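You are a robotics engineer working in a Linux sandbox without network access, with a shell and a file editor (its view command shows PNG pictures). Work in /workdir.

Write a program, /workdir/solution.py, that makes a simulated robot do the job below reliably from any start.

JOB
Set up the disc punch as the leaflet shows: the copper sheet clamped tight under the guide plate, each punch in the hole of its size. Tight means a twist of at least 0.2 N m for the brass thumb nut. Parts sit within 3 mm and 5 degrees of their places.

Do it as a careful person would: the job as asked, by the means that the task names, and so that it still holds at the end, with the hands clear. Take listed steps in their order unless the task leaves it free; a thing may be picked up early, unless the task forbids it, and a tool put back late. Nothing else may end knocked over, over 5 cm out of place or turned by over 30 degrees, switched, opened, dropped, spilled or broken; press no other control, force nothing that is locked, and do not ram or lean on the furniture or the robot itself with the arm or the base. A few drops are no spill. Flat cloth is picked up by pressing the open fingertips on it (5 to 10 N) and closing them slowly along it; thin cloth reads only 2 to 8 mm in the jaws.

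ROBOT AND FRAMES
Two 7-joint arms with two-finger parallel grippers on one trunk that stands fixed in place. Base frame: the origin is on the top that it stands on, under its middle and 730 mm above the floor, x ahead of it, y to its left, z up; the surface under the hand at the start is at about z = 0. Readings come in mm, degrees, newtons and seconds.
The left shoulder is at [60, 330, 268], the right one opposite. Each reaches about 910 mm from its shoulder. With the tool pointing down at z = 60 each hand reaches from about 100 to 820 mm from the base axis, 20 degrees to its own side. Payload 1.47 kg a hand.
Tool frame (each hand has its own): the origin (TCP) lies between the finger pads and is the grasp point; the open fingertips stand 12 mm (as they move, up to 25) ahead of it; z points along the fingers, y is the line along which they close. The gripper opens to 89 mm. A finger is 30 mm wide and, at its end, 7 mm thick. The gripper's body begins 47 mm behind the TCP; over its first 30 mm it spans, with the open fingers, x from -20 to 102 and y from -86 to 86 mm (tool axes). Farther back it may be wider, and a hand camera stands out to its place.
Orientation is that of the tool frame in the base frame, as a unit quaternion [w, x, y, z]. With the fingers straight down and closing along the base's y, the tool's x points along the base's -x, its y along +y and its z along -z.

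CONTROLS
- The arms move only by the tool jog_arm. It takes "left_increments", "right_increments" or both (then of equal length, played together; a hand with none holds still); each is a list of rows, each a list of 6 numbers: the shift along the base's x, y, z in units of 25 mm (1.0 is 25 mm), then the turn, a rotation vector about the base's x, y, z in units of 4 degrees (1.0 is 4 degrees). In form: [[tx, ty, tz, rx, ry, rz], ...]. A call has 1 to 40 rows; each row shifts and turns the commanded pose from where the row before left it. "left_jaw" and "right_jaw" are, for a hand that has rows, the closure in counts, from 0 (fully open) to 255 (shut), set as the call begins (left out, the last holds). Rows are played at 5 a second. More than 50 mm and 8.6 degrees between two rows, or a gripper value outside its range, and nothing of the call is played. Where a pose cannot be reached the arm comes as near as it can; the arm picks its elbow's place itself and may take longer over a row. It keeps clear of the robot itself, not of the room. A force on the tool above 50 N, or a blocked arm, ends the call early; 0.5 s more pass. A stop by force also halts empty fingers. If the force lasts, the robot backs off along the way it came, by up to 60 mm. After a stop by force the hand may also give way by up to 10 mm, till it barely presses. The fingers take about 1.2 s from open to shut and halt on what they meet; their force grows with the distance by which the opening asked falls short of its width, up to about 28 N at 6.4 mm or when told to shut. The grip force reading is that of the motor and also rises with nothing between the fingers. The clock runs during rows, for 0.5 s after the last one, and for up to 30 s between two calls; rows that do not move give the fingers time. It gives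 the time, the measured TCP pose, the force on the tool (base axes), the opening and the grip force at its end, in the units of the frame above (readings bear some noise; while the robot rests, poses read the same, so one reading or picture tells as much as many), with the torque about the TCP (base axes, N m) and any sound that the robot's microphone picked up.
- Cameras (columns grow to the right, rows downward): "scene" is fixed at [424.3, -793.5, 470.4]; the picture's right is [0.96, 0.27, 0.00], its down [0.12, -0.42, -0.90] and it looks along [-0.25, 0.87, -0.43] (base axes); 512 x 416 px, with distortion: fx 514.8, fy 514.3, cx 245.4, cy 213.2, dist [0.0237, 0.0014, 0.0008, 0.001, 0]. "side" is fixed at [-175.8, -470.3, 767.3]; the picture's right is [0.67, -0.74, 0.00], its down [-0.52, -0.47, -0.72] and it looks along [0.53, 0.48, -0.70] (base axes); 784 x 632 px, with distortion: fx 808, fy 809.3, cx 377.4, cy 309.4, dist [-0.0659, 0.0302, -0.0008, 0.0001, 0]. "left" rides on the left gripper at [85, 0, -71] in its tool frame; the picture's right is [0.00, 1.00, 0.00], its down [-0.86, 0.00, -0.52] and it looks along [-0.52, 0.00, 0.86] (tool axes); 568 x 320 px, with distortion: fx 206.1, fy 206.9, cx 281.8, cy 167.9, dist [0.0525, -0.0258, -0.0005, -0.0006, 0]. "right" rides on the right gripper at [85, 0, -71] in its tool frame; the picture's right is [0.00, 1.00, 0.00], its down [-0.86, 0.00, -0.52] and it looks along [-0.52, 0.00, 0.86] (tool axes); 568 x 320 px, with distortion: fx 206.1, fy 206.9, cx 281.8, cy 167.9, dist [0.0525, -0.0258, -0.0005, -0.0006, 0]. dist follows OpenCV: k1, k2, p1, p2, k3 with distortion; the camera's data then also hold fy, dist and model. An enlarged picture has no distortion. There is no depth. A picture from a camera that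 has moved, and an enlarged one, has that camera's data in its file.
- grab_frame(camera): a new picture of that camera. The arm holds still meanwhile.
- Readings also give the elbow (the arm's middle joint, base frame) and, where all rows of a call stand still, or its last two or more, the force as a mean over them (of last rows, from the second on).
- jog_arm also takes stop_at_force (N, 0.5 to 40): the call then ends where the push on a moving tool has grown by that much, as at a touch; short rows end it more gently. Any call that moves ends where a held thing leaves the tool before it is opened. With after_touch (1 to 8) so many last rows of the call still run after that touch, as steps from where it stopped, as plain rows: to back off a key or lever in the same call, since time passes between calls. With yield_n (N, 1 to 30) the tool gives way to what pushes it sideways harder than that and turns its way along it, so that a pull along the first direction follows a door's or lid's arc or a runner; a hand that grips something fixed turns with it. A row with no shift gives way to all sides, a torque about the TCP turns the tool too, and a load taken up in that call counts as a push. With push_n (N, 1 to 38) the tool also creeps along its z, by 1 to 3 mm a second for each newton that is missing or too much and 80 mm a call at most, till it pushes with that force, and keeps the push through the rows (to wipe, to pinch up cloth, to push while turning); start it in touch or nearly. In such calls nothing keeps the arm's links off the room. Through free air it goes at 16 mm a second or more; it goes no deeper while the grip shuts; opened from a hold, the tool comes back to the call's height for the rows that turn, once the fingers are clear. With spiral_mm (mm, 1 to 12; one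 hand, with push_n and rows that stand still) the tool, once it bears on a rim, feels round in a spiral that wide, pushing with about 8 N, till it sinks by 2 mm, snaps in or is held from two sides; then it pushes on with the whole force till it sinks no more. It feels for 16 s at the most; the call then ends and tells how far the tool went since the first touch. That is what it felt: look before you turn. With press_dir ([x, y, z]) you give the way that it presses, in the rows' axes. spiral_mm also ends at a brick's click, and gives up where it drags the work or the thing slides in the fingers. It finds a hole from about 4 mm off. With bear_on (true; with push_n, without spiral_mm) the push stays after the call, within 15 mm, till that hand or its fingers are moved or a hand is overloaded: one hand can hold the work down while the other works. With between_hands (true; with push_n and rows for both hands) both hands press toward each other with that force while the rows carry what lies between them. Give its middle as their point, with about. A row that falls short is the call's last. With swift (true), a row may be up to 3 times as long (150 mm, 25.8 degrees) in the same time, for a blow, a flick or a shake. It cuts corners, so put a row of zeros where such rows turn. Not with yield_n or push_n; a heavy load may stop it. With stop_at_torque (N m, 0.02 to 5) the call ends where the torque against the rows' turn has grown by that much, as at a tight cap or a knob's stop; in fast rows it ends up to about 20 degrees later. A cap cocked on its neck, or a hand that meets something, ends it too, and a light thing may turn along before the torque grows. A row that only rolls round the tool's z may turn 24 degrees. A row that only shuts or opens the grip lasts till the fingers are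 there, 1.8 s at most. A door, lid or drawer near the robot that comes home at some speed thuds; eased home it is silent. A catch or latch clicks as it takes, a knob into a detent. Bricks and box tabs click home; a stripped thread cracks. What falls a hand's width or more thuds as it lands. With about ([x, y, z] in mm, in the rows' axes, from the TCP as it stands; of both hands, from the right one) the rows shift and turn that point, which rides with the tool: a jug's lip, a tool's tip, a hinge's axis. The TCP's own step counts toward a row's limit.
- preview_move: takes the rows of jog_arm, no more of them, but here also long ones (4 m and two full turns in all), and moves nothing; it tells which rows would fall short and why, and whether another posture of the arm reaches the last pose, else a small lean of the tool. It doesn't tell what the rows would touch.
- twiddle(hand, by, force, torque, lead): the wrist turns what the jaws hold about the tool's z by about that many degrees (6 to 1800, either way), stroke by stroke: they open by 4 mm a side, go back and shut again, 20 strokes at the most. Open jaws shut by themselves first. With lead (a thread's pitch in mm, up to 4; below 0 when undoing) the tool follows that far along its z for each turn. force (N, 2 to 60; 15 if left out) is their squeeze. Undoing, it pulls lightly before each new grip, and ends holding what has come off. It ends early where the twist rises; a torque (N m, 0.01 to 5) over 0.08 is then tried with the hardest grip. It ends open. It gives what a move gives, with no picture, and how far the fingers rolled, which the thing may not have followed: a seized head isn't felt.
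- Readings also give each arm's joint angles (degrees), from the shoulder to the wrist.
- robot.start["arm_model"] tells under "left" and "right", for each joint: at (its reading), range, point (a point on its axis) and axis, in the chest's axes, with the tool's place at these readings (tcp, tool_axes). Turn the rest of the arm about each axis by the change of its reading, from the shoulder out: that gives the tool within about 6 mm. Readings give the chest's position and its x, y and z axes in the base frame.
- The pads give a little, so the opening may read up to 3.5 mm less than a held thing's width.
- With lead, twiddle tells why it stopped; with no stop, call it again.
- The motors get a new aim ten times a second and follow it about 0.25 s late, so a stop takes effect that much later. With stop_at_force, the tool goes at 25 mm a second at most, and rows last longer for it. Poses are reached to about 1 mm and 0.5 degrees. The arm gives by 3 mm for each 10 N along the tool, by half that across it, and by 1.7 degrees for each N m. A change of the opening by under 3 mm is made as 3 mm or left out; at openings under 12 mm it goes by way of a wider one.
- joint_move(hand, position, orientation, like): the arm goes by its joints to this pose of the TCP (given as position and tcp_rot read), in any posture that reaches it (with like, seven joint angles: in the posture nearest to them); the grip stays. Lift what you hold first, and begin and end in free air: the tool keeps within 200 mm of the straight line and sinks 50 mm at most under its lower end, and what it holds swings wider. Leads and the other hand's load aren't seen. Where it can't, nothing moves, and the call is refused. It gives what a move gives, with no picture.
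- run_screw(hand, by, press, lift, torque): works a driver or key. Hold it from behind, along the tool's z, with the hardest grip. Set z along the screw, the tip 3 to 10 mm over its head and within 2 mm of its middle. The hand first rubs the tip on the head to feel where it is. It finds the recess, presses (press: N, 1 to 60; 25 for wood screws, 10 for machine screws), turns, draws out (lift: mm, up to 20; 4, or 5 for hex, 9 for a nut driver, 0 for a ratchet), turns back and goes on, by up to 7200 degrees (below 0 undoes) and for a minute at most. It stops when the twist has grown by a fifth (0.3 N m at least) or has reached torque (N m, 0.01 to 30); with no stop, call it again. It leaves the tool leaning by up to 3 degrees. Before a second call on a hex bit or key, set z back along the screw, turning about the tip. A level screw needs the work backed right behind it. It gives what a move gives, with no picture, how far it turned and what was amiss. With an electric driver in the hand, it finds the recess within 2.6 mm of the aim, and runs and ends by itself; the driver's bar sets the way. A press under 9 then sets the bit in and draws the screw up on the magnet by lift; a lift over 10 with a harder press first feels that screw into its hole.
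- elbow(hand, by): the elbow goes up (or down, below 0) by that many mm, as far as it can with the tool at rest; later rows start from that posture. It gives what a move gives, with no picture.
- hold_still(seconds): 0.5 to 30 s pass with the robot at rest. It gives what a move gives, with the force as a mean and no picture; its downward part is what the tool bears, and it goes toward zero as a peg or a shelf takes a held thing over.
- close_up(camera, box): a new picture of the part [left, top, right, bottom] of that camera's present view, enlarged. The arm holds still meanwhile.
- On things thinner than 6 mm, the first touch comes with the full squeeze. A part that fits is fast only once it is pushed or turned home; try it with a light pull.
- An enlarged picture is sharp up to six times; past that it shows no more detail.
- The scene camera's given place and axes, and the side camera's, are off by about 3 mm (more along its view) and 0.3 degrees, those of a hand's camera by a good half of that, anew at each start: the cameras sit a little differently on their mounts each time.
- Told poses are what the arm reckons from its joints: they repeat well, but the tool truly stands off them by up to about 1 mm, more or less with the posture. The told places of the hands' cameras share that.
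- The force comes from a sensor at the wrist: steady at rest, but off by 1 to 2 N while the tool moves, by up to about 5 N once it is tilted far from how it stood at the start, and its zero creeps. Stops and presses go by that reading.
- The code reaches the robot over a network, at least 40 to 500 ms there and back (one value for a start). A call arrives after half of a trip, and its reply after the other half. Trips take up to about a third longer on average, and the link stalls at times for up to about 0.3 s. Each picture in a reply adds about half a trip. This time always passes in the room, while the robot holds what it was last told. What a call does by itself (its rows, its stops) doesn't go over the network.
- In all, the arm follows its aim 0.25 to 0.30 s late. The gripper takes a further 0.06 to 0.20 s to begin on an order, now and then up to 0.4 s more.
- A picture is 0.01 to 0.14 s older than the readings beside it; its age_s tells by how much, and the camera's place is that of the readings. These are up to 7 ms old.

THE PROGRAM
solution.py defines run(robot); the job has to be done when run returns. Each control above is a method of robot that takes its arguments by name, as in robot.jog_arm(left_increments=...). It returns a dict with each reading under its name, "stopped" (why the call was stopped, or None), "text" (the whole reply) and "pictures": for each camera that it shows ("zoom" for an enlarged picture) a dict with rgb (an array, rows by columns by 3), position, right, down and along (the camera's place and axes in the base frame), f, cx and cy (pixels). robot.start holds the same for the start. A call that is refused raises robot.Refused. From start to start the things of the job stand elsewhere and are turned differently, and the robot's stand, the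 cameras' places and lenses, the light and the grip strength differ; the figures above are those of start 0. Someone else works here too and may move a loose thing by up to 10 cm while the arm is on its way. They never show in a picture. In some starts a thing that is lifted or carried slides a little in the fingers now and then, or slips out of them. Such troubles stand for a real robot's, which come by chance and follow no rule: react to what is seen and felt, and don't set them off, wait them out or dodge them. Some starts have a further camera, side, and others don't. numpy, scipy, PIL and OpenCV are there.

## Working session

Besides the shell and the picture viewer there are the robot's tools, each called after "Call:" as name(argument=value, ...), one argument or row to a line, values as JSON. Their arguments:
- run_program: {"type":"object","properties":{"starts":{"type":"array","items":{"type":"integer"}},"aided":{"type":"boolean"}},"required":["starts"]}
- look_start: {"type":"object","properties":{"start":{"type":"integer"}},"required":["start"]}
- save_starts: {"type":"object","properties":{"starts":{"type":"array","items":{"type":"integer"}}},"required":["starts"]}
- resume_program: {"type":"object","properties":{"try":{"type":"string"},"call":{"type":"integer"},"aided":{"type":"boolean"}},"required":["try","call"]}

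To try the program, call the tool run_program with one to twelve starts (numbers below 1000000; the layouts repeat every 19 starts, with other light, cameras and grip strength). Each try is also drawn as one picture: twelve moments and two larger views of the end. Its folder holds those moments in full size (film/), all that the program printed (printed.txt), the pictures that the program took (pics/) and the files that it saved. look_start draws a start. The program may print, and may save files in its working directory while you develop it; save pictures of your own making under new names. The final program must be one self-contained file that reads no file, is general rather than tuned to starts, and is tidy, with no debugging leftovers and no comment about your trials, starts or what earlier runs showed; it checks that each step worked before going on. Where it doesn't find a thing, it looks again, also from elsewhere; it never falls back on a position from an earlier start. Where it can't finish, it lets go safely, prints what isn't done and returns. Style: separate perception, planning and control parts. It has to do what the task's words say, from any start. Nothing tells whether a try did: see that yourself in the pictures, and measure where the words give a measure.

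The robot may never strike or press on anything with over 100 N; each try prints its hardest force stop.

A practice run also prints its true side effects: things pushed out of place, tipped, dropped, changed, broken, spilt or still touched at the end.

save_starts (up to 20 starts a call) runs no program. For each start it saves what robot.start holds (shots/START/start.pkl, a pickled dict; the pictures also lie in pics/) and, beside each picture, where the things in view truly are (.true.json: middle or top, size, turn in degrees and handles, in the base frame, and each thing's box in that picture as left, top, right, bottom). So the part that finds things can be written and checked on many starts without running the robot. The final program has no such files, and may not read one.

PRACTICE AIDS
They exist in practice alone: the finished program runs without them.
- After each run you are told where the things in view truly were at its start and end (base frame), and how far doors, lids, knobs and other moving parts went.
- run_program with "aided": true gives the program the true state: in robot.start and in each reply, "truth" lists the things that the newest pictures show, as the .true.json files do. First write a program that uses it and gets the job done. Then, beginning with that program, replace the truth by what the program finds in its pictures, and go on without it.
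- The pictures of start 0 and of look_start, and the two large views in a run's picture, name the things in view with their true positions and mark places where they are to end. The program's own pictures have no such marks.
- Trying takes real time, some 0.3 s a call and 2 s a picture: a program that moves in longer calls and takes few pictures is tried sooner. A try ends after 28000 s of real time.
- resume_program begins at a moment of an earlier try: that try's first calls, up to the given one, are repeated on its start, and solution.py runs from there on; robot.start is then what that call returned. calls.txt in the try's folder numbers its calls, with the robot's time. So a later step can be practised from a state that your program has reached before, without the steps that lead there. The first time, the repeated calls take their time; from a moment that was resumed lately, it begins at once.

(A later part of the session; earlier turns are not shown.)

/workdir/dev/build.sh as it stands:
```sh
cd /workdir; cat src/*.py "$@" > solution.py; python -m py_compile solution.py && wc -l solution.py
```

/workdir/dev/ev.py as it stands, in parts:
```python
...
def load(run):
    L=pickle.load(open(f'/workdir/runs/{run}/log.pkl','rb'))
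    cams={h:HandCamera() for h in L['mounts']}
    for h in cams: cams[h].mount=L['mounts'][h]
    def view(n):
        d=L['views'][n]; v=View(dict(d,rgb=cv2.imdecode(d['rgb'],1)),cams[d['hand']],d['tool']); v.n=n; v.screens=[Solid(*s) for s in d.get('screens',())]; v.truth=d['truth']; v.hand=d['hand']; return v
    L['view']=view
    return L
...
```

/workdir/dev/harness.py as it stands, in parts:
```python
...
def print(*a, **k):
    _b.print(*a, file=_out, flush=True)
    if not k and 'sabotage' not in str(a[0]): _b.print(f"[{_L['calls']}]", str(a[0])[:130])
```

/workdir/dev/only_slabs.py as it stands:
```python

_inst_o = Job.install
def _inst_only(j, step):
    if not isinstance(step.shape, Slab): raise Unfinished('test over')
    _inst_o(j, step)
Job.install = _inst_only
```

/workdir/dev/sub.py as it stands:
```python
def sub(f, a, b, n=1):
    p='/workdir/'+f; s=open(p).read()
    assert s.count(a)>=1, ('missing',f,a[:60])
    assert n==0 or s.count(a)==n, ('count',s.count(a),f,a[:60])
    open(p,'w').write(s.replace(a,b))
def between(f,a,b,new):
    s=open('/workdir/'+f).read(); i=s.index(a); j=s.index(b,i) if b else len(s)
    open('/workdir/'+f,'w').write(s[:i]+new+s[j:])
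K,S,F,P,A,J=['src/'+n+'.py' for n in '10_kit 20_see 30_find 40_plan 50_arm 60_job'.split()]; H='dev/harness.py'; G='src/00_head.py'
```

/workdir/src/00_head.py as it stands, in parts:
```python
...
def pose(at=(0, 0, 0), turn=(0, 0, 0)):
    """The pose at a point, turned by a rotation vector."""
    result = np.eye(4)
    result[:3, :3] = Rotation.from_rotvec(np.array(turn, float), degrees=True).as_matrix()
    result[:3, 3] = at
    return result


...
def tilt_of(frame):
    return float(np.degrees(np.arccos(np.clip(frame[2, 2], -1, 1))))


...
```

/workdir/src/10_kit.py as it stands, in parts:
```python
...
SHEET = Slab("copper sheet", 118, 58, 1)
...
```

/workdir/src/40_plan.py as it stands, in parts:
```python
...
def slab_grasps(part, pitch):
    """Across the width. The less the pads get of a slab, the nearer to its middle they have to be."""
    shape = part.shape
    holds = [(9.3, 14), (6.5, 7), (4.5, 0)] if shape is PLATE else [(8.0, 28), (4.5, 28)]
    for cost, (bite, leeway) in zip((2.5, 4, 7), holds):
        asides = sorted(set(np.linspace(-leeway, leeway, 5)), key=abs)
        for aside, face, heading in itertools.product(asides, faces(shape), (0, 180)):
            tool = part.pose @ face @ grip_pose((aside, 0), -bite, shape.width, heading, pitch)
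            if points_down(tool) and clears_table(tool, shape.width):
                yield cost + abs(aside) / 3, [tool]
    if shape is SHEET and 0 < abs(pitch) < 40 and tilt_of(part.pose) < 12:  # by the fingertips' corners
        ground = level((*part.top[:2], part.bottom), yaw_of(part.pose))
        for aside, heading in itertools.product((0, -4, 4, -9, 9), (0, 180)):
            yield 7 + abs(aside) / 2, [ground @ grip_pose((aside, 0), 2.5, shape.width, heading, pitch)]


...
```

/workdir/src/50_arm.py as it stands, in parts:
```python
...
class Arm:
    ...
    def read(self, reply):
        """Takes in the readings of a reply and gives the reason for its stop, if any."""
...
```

Call:
run_program(
  starts=[28,30,22,35],
  aided=true,
)

```text
start 28: the program ran to its end; ended at 503 s after 270 calls; force stops 0; side effects: none; picture: runs/059_start28/film.png
truly, at the start (base frame, mm): copper sheet middle [271.0, 152.0, 17.0], turned -67.0 degrees; guide plate middle [363.0, 190.0, 21.0], turned -67.0 degrees; ten millimetre punch middle [428.0, -271.0, 35.0], turned -81.0 degrees; twelve millimetre punch middle [439.0, -343.0, 35.0], turned -81.0 degrees; fourteen millimetre punch middle [433.0, -307.0, 35.0], turned -81.0 degrees; sixteen millimetre punch middle [304.0, -75.0, 30.0], turned -119.0 degrees; nineteen millimetre punch middle [335.0, -145.0, 30.0], turned -43.0 degrees; twenty-two millimetre punch middle [218.0, -127.0, 30.0], turned 14.0 degrees; twenty-five millimetre punch middle [478.0, -149.0, 30.0], turned 160.0 degrees; brass thumb nut middle [282.0, -27.0, 9.0], turned 41.0 degrees; brass thumb nut middle [461.0, 124.0, 9.0], turned 103.0 degrees; punch stand middle [454.0, -285.0, 10.0], turned -81.0 degrees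; plate rest middle [317.0, 171.0, 8.0], turned -67.0 degrees; blue t-shirt middle [388.0, -548.0, 27.0], its own corners (two of the hem, then the upper outer ends) [[437.0, -493.0, 39.0], [438.0, -644.0, 6.0], [292.0, -563.0, 5.0], [420.0, -474.0, 31.0]], the middle of its top edge [433.0, -482.0, 6.0], 25% lying open; punch leaflet middle [632.0, -48.0, 133.0], turned -90.0 degrees; green round bead middle [363.0, 352.0, 8.0], turned -90.0 degrees
truly, at the end (base frame, mm): copper sheet middle [417.0, -49.0, 27.0], turned -91.0 degrees; guide plate middle [418.0, -48.0, 33.0], turned -90.0 degrees; ten millimetre punch middle [428.0, -271.0, 35.0], turned -81.0 degrees; twelve millimetre punch middle [439.0, -343.0, 35.0], turned -81.0 degrees; fourteen millimetre punch middle [433.0, -307.0, 35.0], turned -81.0 degrees; sixteen millimetre punch middle [304.0, -75.0, 30.0], turned -119.0 degrees; nineteen millimetre punch middle [335.0, -145.0, 30.0], turned -43.0 degrees; twenty-two millimetre punch middle [218.0, -127.0, 30.0], turned 14.0 degrees; twenty-five millimetre punch middle [478.0, -149.0, 30.0], turned 160.0 degrees; brass thumb nut middle [282.0, -27.0, 9.0], turned 41.0 degrees; brass thumb nut middle [461.0, 124.0, 9.0], turned 103.0 degrees; purple t-shirt middle [197.0, -565.0, 24.0], its own corners (two of the hem, then the upper outer ends) [[152.0, -543.0, 5.0], [184.0, -547.0, 6.0], [135.0, -534.0, 7.0], [227.0, -619.0, 5.0]], the middle of its top edge [204.0, -496.0, 6.0], 28% lying open; shirt tray middle [290.0, -556.0, 20.0], turned -90.0 degrees; gold end ball middle [290.0, 542.0, 7.0], turned -90.0 degrees; blue t-shirt middle [388.0, -548.0, 27.0], its own corners (two of the hem, then the upper outer ends) [[437.0, -493.0, 39.0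], [438.0, -644.0, 6.0], [292.0, -563.0, 5.0], [420.0, -474.0, 31.0]], the middle of its top edge [433.0, -482.0, 6.0], 25% lying open; gold end ball middle [294.0, 484.0, 7.0], turned -90.0 degrees
[157] Setback: the copper sheet left the fingers.
[265] Stopped, since test over. Not done: put on the thumb nut, put on the thumb nut, put on the 25 mm punch, put on the 22 mm punch, pu
[270] cpu 28s

start 30: the program ran to its end; ended at 632 s after 331 calls; force stops 0; side effects: none; picture: runs/059_start30/film.png
truly, at the start (base frame, mm): copper sheet middle [162.0, 174.0, 17.0], turned -82.0 degrees; guide plate middle [261.0, 188.0, 21.0], turned -82.0 degrees; ten millimetre punch middle [203.0, -285.0, 35.0], turned -85.0 degrees; twelve millimetre punch middle [209.0, -357.0, 35.0], turned -85.0 degrees; fourteen millimetre punch middle [206.0, -321.0, 35.0], turned -85.0 degrees; sixteen millimetre punch middle [344.0, -113.0, 30.0], turned -92.0 degrees; nineteen millimetre punch middle [161.0, -51.0, 30.0], turned -96.0 degrees; twenty-two millimetre punch middle [143.0, -276.0, 30.0], turned -152.0 degrees; twenty-five millimetre punch middle [204.0, -167.0, 30.0], turned -25.0 degrees; brass thumb nut middle [83.0, -131.0, 9.0], turned 167.0 degrees; brass thumb nut middle [346.0, -336.0, 9.0], turned -13.0 degrees; punch leaflet middle [482.0, -48.0, 133.0], turned -90.0 degrees; blue t-shirt middle [238.0, -548.0, 27.0], its own corners (two of the hem, then the upper outer ends) [[286.0, -493.0, 39.0], [288.0, -644.0, 6.0], [142.0, -563.0, 5.0], [269.0, -474.0, 31.0]], the middle of its top edge [283.0, -482.0, 6.0], 25% lying open; shirt tray middle [140.0, -556.0, 20.0], turned -90.0 degrees; punch stand middle [228.0, -301.0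, 10.0], turned -85.0 degrees
truly, at the end (base frame, mm): copper sheet middle [211.0, 61.0, 5.0], turned -94.0 degrees; guide plate middle [261.0, 188.0, 21.0], turned -82.0 degrees; ten millimetre punch middle [203.0, -285.0, 35.0], turned -85.0 degrees; twelve millimetre punch middle [209.0, -357.0, 35.0], turned -85.0 degrees; fourteen millimetre punch middle [206.0, -321.0, 35.0], turned -85.0 degrees; sixteen millimetre punch middle [344.0, -113.0, 30.0], turned -92.0 degrees; nineteen millimetre punch middle [161.0, -51.0, 30.0], turned -96.0 degrees; twenty-two millimetre punch middle [143.0, -276.0, 30.0], turned -152.0 degrees; twenty-five millimetre punch middle [204.0, -167.0, 30.0], turned -25.0 degrees; brass thumb nut middle [83.0, -131.0, 9.0], turned 167.0 degrees; brass thumb nut middle [346.0, -336.0, 9.0], turned -13.0 degrees; plate rest middle [211.0, 181.0, 8.0], turned -82.0 degrees; green round bead middle [213.0, 351.0, 8.0], turned -90.0 degrees; blue barrel bead middle [275.0, 353.0, 9.0], turned -90.0 degrees; punch leaflet middle [482.0, -48.0, 133.0], turned -90.0 degrees; cream round bead middle [217.0, 414.0, 9.0], turned -90.0 degrees
[199] Setback: the copper sheet left the fingers.
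[263] Setback: the copper sheet left the fingers.
^^^^^^^^^^^^^^^^^^^^^^^^^^^^^^^^^^^^^^^^^^^^^^^
  File "solution.py", line 1395, in jog
    stop = self.read(self.robot.jog_arm(**options))
                     ~~~~~~~~~~~~~~~~~~^^^^^^^^^^^
  File "solution.py", line 2050, in g
    if _L['calls'] > _G.get('_MAX', 1500): raise RuntimeError('call cap')
                                           ^^^^^^^^^^^^^^^^^^^^^^^^^^^^^^
RuntimeError: call cap

[331] cpu 31s

start 22: the program ran to its end; ended at 471 s after 207 calls; force stops 0; side effects: none; picture: runs/059_start22/film.png
truly, at the start (base frame, mm): copper sheet middle [241.0, 154.0, 17.0], turned -81.0 degrees; guide plate middle [340.0, 169.0, 21.0], turned -81.0 degrees; ten millimetre punch middle [306.0, -236.0, 35.0], turned -90.0 degrees; twelve millimetre punch middle [305.0, -308.0, 35.0], turned -90.0 degrees; fourteen millimetre punch middle [305.0, -272.0, 35.0], turned -90.0 degrees; sixteen millimetre punch middle [491.0, -50.0, 30.0], turned -68.0 degrees; nineteen millimetre punch middle [461.0, -317.0, 30.0], turned 74.0 degrees; twenty-two millimetre punch middle [219.0, -71.0, 30.0], turned 69.0 degrees; twenty-five millimetre punch middle [340.0, -70.0, 30.0], turned -126.0 degrees; brass thumb nut middle [193.0, -285.0, 9.0], turned 133.0 degrees; brass thumb nut middle [343.0, 37.0, 9.0], turned -120.0 degrees; blue t-shirt middle [388.0, -548.0, 27.0], its own corners (two of the hem, then the upper outer ends) [[437.0, -493.0, 39.0], [438.0, -644.0, 6.0], [292.0, -563.0, 5.0], [420.0, -474.0, 31.0]], the middle of its top edge [433.0, -482.0, 6.0], 25% lying open; punch stand middle [329.0, -254.0, 10.0], turned -90.0 degrees; shirt tray middle [290.0, -556.0,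 20.0], turned -90.0 degrees; plate rest middle [291.0, 162.0, 8.0], turned -81.0 degrees; purple t-shirt middle [197.0, -565.0, 24.0], its own corners (two of the hem, then the upper outer ends) [[152.0, -543.0, 5.0], [184.0, -547.0, 6.0], [135.0, -534.0, 7.0], [227.0, -619.0, 5.0]], the middle of its top edge [204.0, -496.0, 6.0], 28% lying open
truly, at the end (base frame, mm): copper sheet middle [417.0, -49.0, 27.0], turned -90.0 degrees; guide plate middle [418.0, -48.0, 33.0], turned -90.0 degrees; ten millimetre punch middle [306.0, -236.0, 35.0], turned -90.0 degrees; twelve millimetre punch middle [305.0, -308.0, 35.0], turned -90.0 degrees; fourteen millimetre punch middle [305.0, -272.0, 35.0], turned -90.0 degrees; sixteen millimetre punch middle [491.0, -50.0, 30.0], turned -68.0 degrees; nineteen millimetre punch middle [461.0, -317.0, 30.0], turned 74.0 degrees; twenty-two millimetre punch middle [219.0, -71.0, 30.0], turned 69.0 degrees; twenty-five millimetre punch middle [340.0, -70.0, 30.0], turned -126.0 degrees; brass thumb nut middle [193.0, -285.0, 9.0], turned 133.0 degrees; brass thumb nut middle [343.0, 37.0, 9.0], turned -120.0 degrees; purple t-shirt middle [197.0, -565.0, 24.0], its own corners (two of the hem, then the upper outer ends) [[152.0, -543.0, 5.0], [184.0, -547.0, 6.0], [135.0, -534.0, 7.0], [227.0, -619.0, 5.0]], the middle of its top edge [204.0, -496.0, 6.0], 28% lying open; shirt tray middle [290.0, -556.0, 20.0], turned -90.0 degrees; gold end ball middle [290.0, 542.0, 7.0], turned -90.0 degrees; blue t-shirt middle [388.0, -548.0, 27.0], its own corners (two of the hem, then the upper outer ends) [[437.0, -493.0, 39.0], [438.0, -644.0, 6.0], [292.0, -563.0, 5.0], [420.0, -474.0, 31.0]], the middle of its top edge [433.0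, -482.0, 6.0], 25% lying open; gold end ball middle [294.0, 484.0, 7.0], turned -90.0 degrees
[87] Setback: the copper sheet left the fingers.
[202] Stopped, since test over. Not done: put on the thumb nut, put on the thumb nut, put on the 25 mm punch, put on the 22 mm punch, pu
[207] cpu 21s

start 35: the program ran to its end; ended at 466 s after 258 calls; force stops 0; side effects: none; picture: runs/059_start35/film.png
truly, at the start (base frame, mm): copper sheet middle [360.0, 147.0, 17.0], turned -94.0 degrees; guide plate middle [460.0, 141.0, 21.0], turned -94.0 degrees; ten millimetre punch middle [426.0, -315.0, 35.0], turned -81.0 degrees; twelve millimetre punch middle [437.0, -387.0, 35.0], turned -81.0 degrees; fourteen millimetre punch middle [431.0, -351.0, 35.0], turned -81.0 degrees; sixteen millimetre punch middle [403.0, 27.0, 30.0], turned 29.0 degrees; nineteen millimetre punch middle [366.0, -354.0, 30.0], turned -123.0 degrees; twenty-two millimetre punch middle [316.0, 22.0, 30.0], turned 13.0 degrees; twenty-five millimetre punch middle [183.0, -91.0, 30.0], turned -66.0 degrees; brass thumb nut middle [253.0, -165.0, 9.0], turned -140.0 degrees; brass thumb nut middle [295.0, -40.0, 9.0], turned 150.0 degrees; punch leaflet middle [632.0, -98.0, 133.0], turned -90.0 degrees; blue t-shirt middle [388.0, -598.0, 27.0], its own corners (two of the hem, then the upper outer ends) [[437.0, -543.0, 39.0], [438.0, -694.0, 6.0], [292.0, -613.0, 5.0], [420.0, -524.0, 31.0]], the middle of its top edge [433.0, -532.0, 6.0], 25% lying open; punch stand middle [452.0, -329.0, 10.0], turned -81.0 degrees; plate rest middle [410.0, 144.0, 8.0], turned -94.0 degrees; shirt tray middle [290.0, -606.0, 20.0], turned -90.0 degrees
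truly, at the end (base frame, mm): copper sheet middle [418.0, -98.0, 27.0], turned -90.0 degrees; guide plate middle [418.0, -99.0, 33.0], turned -90.0 degrees; ten millimetre punch middle [426.0, -315.0, 35.0], turned -81.0 degrees; twelve millimetre punch middle [437.0, -387.0, 35.0], turned -81.0 degrees; fourteen millimetre punch middle [431.0, -351.0, 35.0], turned -81.0 degrees; sixteen millimetre punch middle [403.0, 27.0, 30.0], turned 29.0 degrees; nineteen millimetre punch middle [366.0, -354.0, 30.0], turned -123.0 degrees; twenty-two millimetre punch middle [316.0, 22.0, 30.0], turned 13.0 degrees; twenty-five millimetre punch middle [183.0, -91.0, 30.0], turned -66.0 degrees; brass thumb nut middle [253.0, -165.0, 9.0], turned -140.0 degrees; brass thumb nut middle [295.0, -40.0, 9.0], turned 150.0 degrees; purple t-shirt middle [197.0, -615.0, 24.0], its own corners (two of the hem, then the upper outer ends) [[152.0, -593.0, 5.0], [184.0, -597.0, 6.0], [135.0, -584.0, 7.0], [227.0, -669.0, 5.0]], the middle of its top edge [204.0, -546.0, 6.0], 28% lying open; shirt tray middle [290.0, -606.0, 20.0], turned -90.0 degrees; gold end ball middle [290.0, 492.0, 7.0], turned -90.0 degrees; blue t-shirt middle [388.0, -598.0, 27.0], its own corners (two of the hem, then the upper outer ends) [[437.0, -543.0, 39.0], [438.0, -694.0, 6.0], [292.0, -613.0, 5.0], [420.0, -524.0, 31.0]], the middle of its top edge [433.0, -532.0, 6.0], 25% lying open; gold end ball middle [294.0, 434.0, 7.0], turned -90.0 degrees
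[150] Setback: the copper sheet left the fingers.
[253] Stopped, since test over. Not done: put on the thumb nut, put on the thumb nut, put on the 25 mm punch, put on the 22 mm punch, pu
[258] cpu 27s
```

```bash
cd /workdir; for s in 28 30 22 35; do echo == $s; sed -n '/SABOTAGE\|left the fingers/,/INSTALL guide/p' runs/059_start$s/trace.txt | grep -v "count_parts\|elbow\|take_hold\|INSTALL\|work_error\|touch gap" | cut -c1-135 | head -34; done
```

```text
== 28
[90|173] SABOTAGE copper sheet route 8/16 [349.6  55.5 107.1] h102 p0
Setback: sabotage.
[142|263] identify #4 [345.8  53.3  17. ] -> copper sheet [346.3  56.9   5.6] yaw102.1 tilt6.1 q0.93 err[-0.7 -0.1  0.1] ttilt6
[151|288] follow_up #5 d[ 0.6 -0.4 -0.5] q0.93 err[-0.1 -0.5 -0.5] ttilt6
[155|303]   jog_arm {} [348.7, 58.5, 24.0] 63.6   
[156|305]   jog_arm {} [348.8, 59.7, 25.7] 57.5   
[156|305] grip True right copper sheet [348.8  59.7  25.7] h-78 p-15 w57.5 f5.2
Setback: the copper sheet left the fingers.
[206|386] identify #7 [346.3  50.8  17. ] -> copper sheet [345.5  53.4   5.3] yaw101.3 tilt5.9 q0.94 err[-0.5 -0.6 -0.2] ttilt6
[210|392] follow_up #8 d[-0.1  0.8 -0. ] q0.93 err[-0.5  0.2 -0.2] ttilt6
[217|409]   jog_arm {} [347.3, 56.6, 24.1] 64.5   
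[218|411]   jog_arm {} [347.7, 56.8, 26.1] 58.0   
[218|411] grip True left copper sheet [347.7  56.8  26.1] h102 p15 w58.0 f5.9
[222|416] grip_seen #9 [-3.1  0.  19.8] d[ 0.2 -0.  -0.1] turn-0.0 q0.38 err[-0.1  0.5  0.4] ttilt5
[228|428] lower_into_seat True [417.6 -47.2  49.7] h90 p14 off[-0.2 -0.9  2.9]
[231|432] seen_again #11 d[-1.3 -1.1  0. ] q0.76 experr[ 0.9  1.  -0.5] ttilt0
== 30
[85|158] SABOTAGE copper sheet route 8/16 [219.2  62.7 109.6] h94 p-15
Setback: sabotage.
[138|246] identify #4 [214.   58.3  17. ] -> copper sheet [209.2  61.6   5.5] yaw87.5 tilt8.6 q0.85 err[ 0.3 -0.4  0. ] ttilt9
[147|271] follow_up #5 d[-0.5  0.2  0.3] q0.89 err[-0.3 -0.1  0.3] ttilt9
[154|288]   jog_arm {} [209.4, 63.6, 25.1] 63.4   
[155|290]   jog_arm {} [211.2, 64.3, 26.8] 56.5   
[156|292] grip False right copper sheet [208.6  64.1  25.2] h-92 p-15 w63.7 f0.4
[165|314] follow_up #6 d[ 0.5 -0.   0.1] q0.97 err[-0.2 -0.4  0.1] ttilt9
[172|331]   jog_arm {} [211.3, 62.9, 24.9] 63.7   
[173|333]   jog_arm {} [211.9, 63.2, 27.0] 56.5   
[174|335] grip False left copper sheet [211.   63.2  25.4] h87 p15 w64.1 f0.9
[179|346] follow_up #7 d[ 2.1 -0.4  0.5] q0.84 err[0.4 0.2 0.5] ttilt9
[183|359]   jog_arm {} [212.7, 62.5, 24.9] 64.4   
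[184|362]   jog_arm {} [213.6, 62.7, 27.2] 56.5   
[185|363] grip False left copper sheet [211.4  62.5  25.6] h-94 p-15 w63.7 f0.1
[190|374] follow_up #8 d[ 3.7 -0.7 -0. ] q0.83 err[ 0.  -0.1  0. ] ttilt9
[197|390]   jog_arm {} [214.1, 63.3, 23.4] 63.7   
[198|392]   jog_arm {} [214.1, 62.7, 25.0] 57.2   
[198|392] grip True left copper sheet [214.1  62.7  25. ] h86 p-15 w57.2 f2.7
Setback: the copper sheet left the fingers.
[251|480] identify #10 [216.5  58.1  17. ] -> copper sheet [212.3  61.    5.7] yaw86.5 tilt9.0 q0.80 err[ 0.3 -0.1  0.2] ttilt9
[255|486] follow_up #11 d[-0.4  0.1  0.2] q0.97 err[-0.1  0.   0.4] ttilt9
[261|502]   jog_arm {} [212.4, 64.1, 25.1] 63.4   
[262|504]   jog_arm {} [213.2, 64.2, 26.4] 57.2   
[262|504] grip True left copper sheet [213.2  64.2  26.4] h87 p30 w57.2 f4.0
Setback: the copper sheet left the fingers.
[315|591] identify #13 [214.   58.3  17. ] -> copper sheet [211.2  60.9   5.5] yaw86.5 tilt8.7 q0.90 err[ 0.3 -0.1  0.1] ttilt9
[324|615] follow_up #14 d[-0.5  0.1  0.2] q0.93 err[-0.2 -0.   0.3] ttilt9
[331|632]   jog_arm {} [211.1, 68.7, 23.6] 63.7   
cpu 31s
== 22
Setback: the copper sheet left the fingers.
[138|308] identify #4 [304.6  71.4  17. ] -> copper sheet [304.1  71.9  18.4] yaw101.5 tilt19.9 q0.92 err[ 0.3 -0.  -0.1] ttilt20
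[147|336] follow_up #5 d[ 1.  -0.6  0.9] q0.93 err[ 1.2 -0.7  0.9] ttilt20
[153|348] grip True right copper sheet [301.8  56.   35.6] h-82 p-6 w58.0 f5.3
[157|355] grip_seen #6 [16.4  0.  15.4] d[0.5 0.1 0.2] turn0.0 q0.80 err[-0.1 -0.3  0.6] ttilt1
[163|370] lower_into_seat True [417.6 -61.3  46.4] h-90 p-15 off[-0.3 -0.2 -0.1]
[166|374] seen_again #8 d[-0.5 -0.7  0.5] q0.69 experr[ 0.9  0.2 -0.5] ttilt0
== 35
[88|163] SABOTAGE copper sheet route 11/17 [414.3 -16.2 107.5] h88 p0
Setback: sabotage.
[137|239] identify #4 [477.7 -69.4  17. ] -> copper sheet [479.1 -68.1  15.9] yaw69.9 tilt17.7 q0.89 err[-2.  -0.1  0.4] ttilt18
[142|254] follow_up #5 d[ 0.3 -0.3  0.2] q0.79 err[-1.7 -0.4  0.6] ttilt18
[147|262] grip True right copper sheet [479.1 -85.5  41.6] h64 p-27 w58.1 f5.4
Setback: the copper sheet left the fingers.
[197|342] identify #7 [ 421.3 -101.2   17. ] -> copper sheet [ 418.4 -100.6   27.2] yaw88.3 tilt0.0 q0.75 err[-0.6  0.4 -0.3] ttilt0
[205|367] follow_up #8 d[-0.4 -0.   0.1] q0.88 err[-1.1  0.4 -0.2] ttilt0
[208|373] grip True right copper sheet [ 417.5 -100.7   41.4] h-91 p-0 w58.1 f4.6
[212|377] grip_seen #9 [ 0.1  0.  14. ] d[-0.1  0.1  0.2] turn0.0 q0.97 err[-1.3  0.7 -0.1] ttilt0
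[217|387] lower_into_seat True [417.1 -97.5  41.2] h-90 p-0 off[0.3 0.4 0.1]
[220|391] seen_again #11 d[-0.1  0.5  0.2] q0.89 experr[-1.1 -0.  -0.5] ttilt0
```

```bash
cd /workdir && python - <<'EOF'
exec(open('/workdir/dev/sub.py').read())
sub(P,"""    if shape is SHEET and 0 < abs(pitch) < 40 and tilt_of(part.pose) < 12:  # by the fingertips' corners
""","""    lies_flat = tilt_of(part.pose) < 12 and abs(part.pose[2, 1]) < 0.05
    if shape is SHEET and lies_flat and 0 < abs(pitch) < 40:  # pinched up by the fingertips' corners
""")
import pickle, numpy as np
for s in (28,30):
    L=pickle.load(open(f'/workdir/runs/059_start{s}/log.pkl','rb'))
    print(s, L['events'][4][4][1][2,:3])
EOF
grep INSTALL runs/059_start30/trace.txt runs/059_start28/trace.txt | head -8; cat dev/mkresume.py | head -30
```

```text
28 [-0.02721295 -0.10200259  0.99441185]
30 [ 0.00382527 -0.1488764   0.98884841]
runs/059_start30/trace.txt:[66|128] INSTALL copper sheet
runs/059_start30/trace.txt:[125|222] INSTALL copper sheet
runs/059_start30/trace.txt:[238|455] INSTALL copper sheet
runs/059_start30/trace.txt:[302|566] INSTALL copper sheet
runs/059_start28/trace.txt:[68|139] INSTALL copper sheet
runs/059_start28/trace.txt:[130|240] INSTALL copper sheet
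runs/059_start28/trace.txt:[197|375] INSTALL copper sheet
runs/059_start28/trace.txt:[232|433] INSTALL guide plate
"""mkresume.py RUN:CALL... [extra.py...]: builds solution.py that resumes from any of these snapshots (chosen by time)"""
import pickle,sys,os,re
snaps={}
for a in sys.argv[1:]:
    if ':' not in a: continue
    run,call=a.split(':'); S=pickle.load(open(f'/workdir/runs/{run}/log.pkl','rb'))['snaps']
    c=max(k for k in S if k<=int(call)); t=int(re.search(rf'\[{c}\|(\d+)\] INSTALL',open(f'/workdir/runs/{run}/trace.txt').read())[1])
    print(run,'snapshot at call',c,'time',t); snaps[t]=S[c]
open('/workdir/dev/_resume.py','w').write(f"\n_SNAPS={snaps!r}\ndef _gb(j):\n    _restore(j,_SNAPS[min(_SNAPS,key=lambda t:abs(t-j.arm.robot.start['time']))]); j.mishap=j.scene.die.top\nJob.get_bearings=_gb\n")
os.system('sh /workdir/dev/build.sh dev/harness.py dev/_resume.py '+' '.join(a for a in sys.argv[1:] if ':' not in a))
```

```bash
cd /workdir && grep -n "lies_flat" src/40_plan.py && printf '\n_MAX=220\n' > dev/_cap.py && python dev/mkresume.py 059_start30:125 059_start28:130 dev/_cap.py dev/only_slabs.py
```

```text
301:    lies_flat = tilt_of(part.pose) < 12 and abs(part.pose[2, 1]) < 0.05
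302:    if shape is SHEET and lies_flat and 0 < abs(pitch) < 40:  # pinched up by the fingertips' corners
2140 solution.py
059_start30 snapshot at call 125 time 222
059_start28 snapshot at call 130 time 240
```

Call:
resume_program(
  try="059_start30",
  call=125,
  aided=true,
)

```text
start 30: the program ran to its end; ended at 442 s after 113 calls; force stops 0; side effects: none; picture: runs/060_start30/film.png
truly, at the start (base frame, mm): copper sheet middle [162.0, 174.0, 17.0], turned -82.0 degrees; guide plate middle [261.0, 188.0, 21.0], turned -82.0 degrees; ten millimetre punch middle [203.0, -285.0, 35.0], turned -85.0 degrees; twelve millimetre punch middle [209.0, -357.0, 35.0], turned -85.0 degrees; fourteen millimetre punch middle [206.0, -321.0, 35.0], turned -85.0 degrees; sixteen millimetre punch middle [344.0, -113.0, 30.0], turned -92.0 degrees; nineteen millimetre punch middle [161.0, -51.0, 30.0], turned -96.0 degrees; twenty-two millimetre punch middle [143.0, -276.0, 30.0], turned -152.0 degrees; twenty-five millimetre punch middle [204.0, -167.0, 30.0], turned -25.0 degrees; brass thumb nut middle [83.0, -131.0, 9.0], turned 167.0 degrees; brass thumb nut middle [346.0, -336.0, 9.0], turned -13.0 degrees; punch leaflet middle [482.0, -48.0, 133.0], turned -90.0 degrees; blue t-shirt middle [238.0, -548.0, 27.0], its own corners (two of the hem, then the upper outer ends) [[286.0, -493.0, 39.0], [288.0, -644.0, 6.0], [142.0, -563.0, 5.0], [269.0, -474.0, 31.0]], the middle of its top edge [283.0, -482.0, 6.0], 25% lying open; shirt tray middle [140.0, -556.0, 20.0], turned -90.0 degrees; punch stand middle [228.0, -301.0, 10.0], turned -85.0 degrees
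truly, at the end (base frame, mm): copper sheet middle [269.0, -50.0, 27.0], turned -90.0 degrees; guide plate middle [268.0, -49.0, 33.0], turned -90.0 degrees; ten millimetre punch middle [203.0, -285.0, 35.0], turned -85.0 degrees; twelve millimetre punch middle [209.0, -357.0, 35.0], turned -85.0 degrees; fourteen millimetre punch middle [206.0, -321.0, 35.0], turned -85.0 degrees; sixteen millimetre punch middle [344.0, -113.0, 30.0], turned -92.0 degrees; nineteen millimetre punch middle [161.0, -51.0, 30.0], turned -96.0 degrees; twenty-two millimetre punch middle [143.0, -276.0, 30.0], turned -152.0 degrees; twenty-five millimetre punch middle [204.0, -167.0, 30.0], turned -25.0 degrees; brass thumb nut middle [83.0, -131.0, 9.0], turned 167.0 degrees; brass thumb nut middle [346.0, -336.0, 9.0], turned -13.0 degrees; blue t-shirt middle [238.0, -548.0, 27.0], its own corners (two of the hem, then the upper outer ends) [[286.0, -493.0, 39.0], [288.0, -644.0, 6.0], [142.0, -563.0, 5.0], [269.0, -474.0, 31.0]], the middle of its top edge [283.0, -482.0, 6.0], 25% lying open; pendant leaflet middle [482.0, 546.0, 133.0], turned -90.0 degrees; shirt tray middle [140.0, -556.0, 20.0], turned -90.0 degrees; gold end ball middle [144.0, 484.0, 7.0], turned -90.0 degrees; cream round bead middle [217.0, 414.0, 9.0], turned -90.0 degrees
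[108] Stopped, since test over. Not done: put on the thumb nut, put on the thumb nut, put on the 25 mm punch, put on the 22 mm punch, pu
[113] cpu 6s
```

```bash
cd /workdir && d=$(ls -d runs/06*_start30 | tail -1); echo $d; sed -n '1,/INSTALL guide/p' $d/trace.txt | grep -v "count_parts\|elbow\|take_hold\|INSTALL\|work_error\|touch gap" | cut -c1-135 | head -40
```

```text
runs/060_start30
[14|248] identify #0 [214.   58.3  17. ] -> copper sheet [208.9  61.6   5.4] yaw87.5 tilt8.3 q0.88 err[-0.1 -0.4 -0.1] ttilt9
[20|266]   jog_arm {} [174.0, 32.0, 29.5] 0.0   
[21|268] drag copper sheet [191.4  31.3   5.4] yaw87.5 tilt8.3 q0.88 [165.4  38.   83.1] h-30 p-35
[30|280] identify #1 [191.4  31.3   5.4] -> copper sheet [195.8  35.7   1. ] yaw87.3 tilt0.0 q0.89 err[ 0.8 -0.3 -0.5] ttilt0
[36|297]   jog_arm {} [153.1, 51.2, 28.8] 0.0   
[37|299] drag copper sheet [162.   44.8   1. ] yaw87.3 tilt0.0 q0.89 [155.9  63.1  81.4] h75 p45
[47|309]   preview : row 3, 4 (row 3: joint 1, 7 at its end (1 is at the shoulder); short by 57.0 mm and 0.0 degrees; another posture o
[47|309] identify #2 [162.   44.8   1. ] -> copper sheet [164.9  43.9   1. ] yaw86.7 tilt0.0 q0.81 err[ 0.9 -0.1 -0.5] ttilt0
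[56|334] follow_up #3 d[-0.8  0.2 -0.1] q0.97 err[ 0.1  0.  -0.6] ttilt0
[63|351]   jog_arm {} [164.6, 45.8, 23.6] 63.4   
[64|354]   jog_arm {} [164.7, 47.0, 24.6] 57.6   
[64|354] grip True right copper sheet [164.7  47.   24.6] h-94 p-15 w57.6 f5.0
[68|359] grip_seen #4 [ 4.3  0.  22.4] d[0.2 0.  0.6] turn-0.0 q0.93 err[ 0.2  1.2 -0.2] ttilt0
[72|368] lower_into_seat True [268.6 -46.8  50.8] h-90 p-15 off[ 0.4 -0.5  0.6]
[75|371] seen_again #6 d[ 0.7 -0.7  0.5] q0.72 experr[-1.   1.5 -0.5] ttilt0
```

```bash
cd /workdir && sh dev/build.sh && python dev/lint.py; grep -n "truth\|open(\|pickle\|_say" solution.py; cp solution.py dev/solution_v061.txt
```

```text
2029 solution.py
undefined self in top
2030 lines; 0 over 110; longest 110
```

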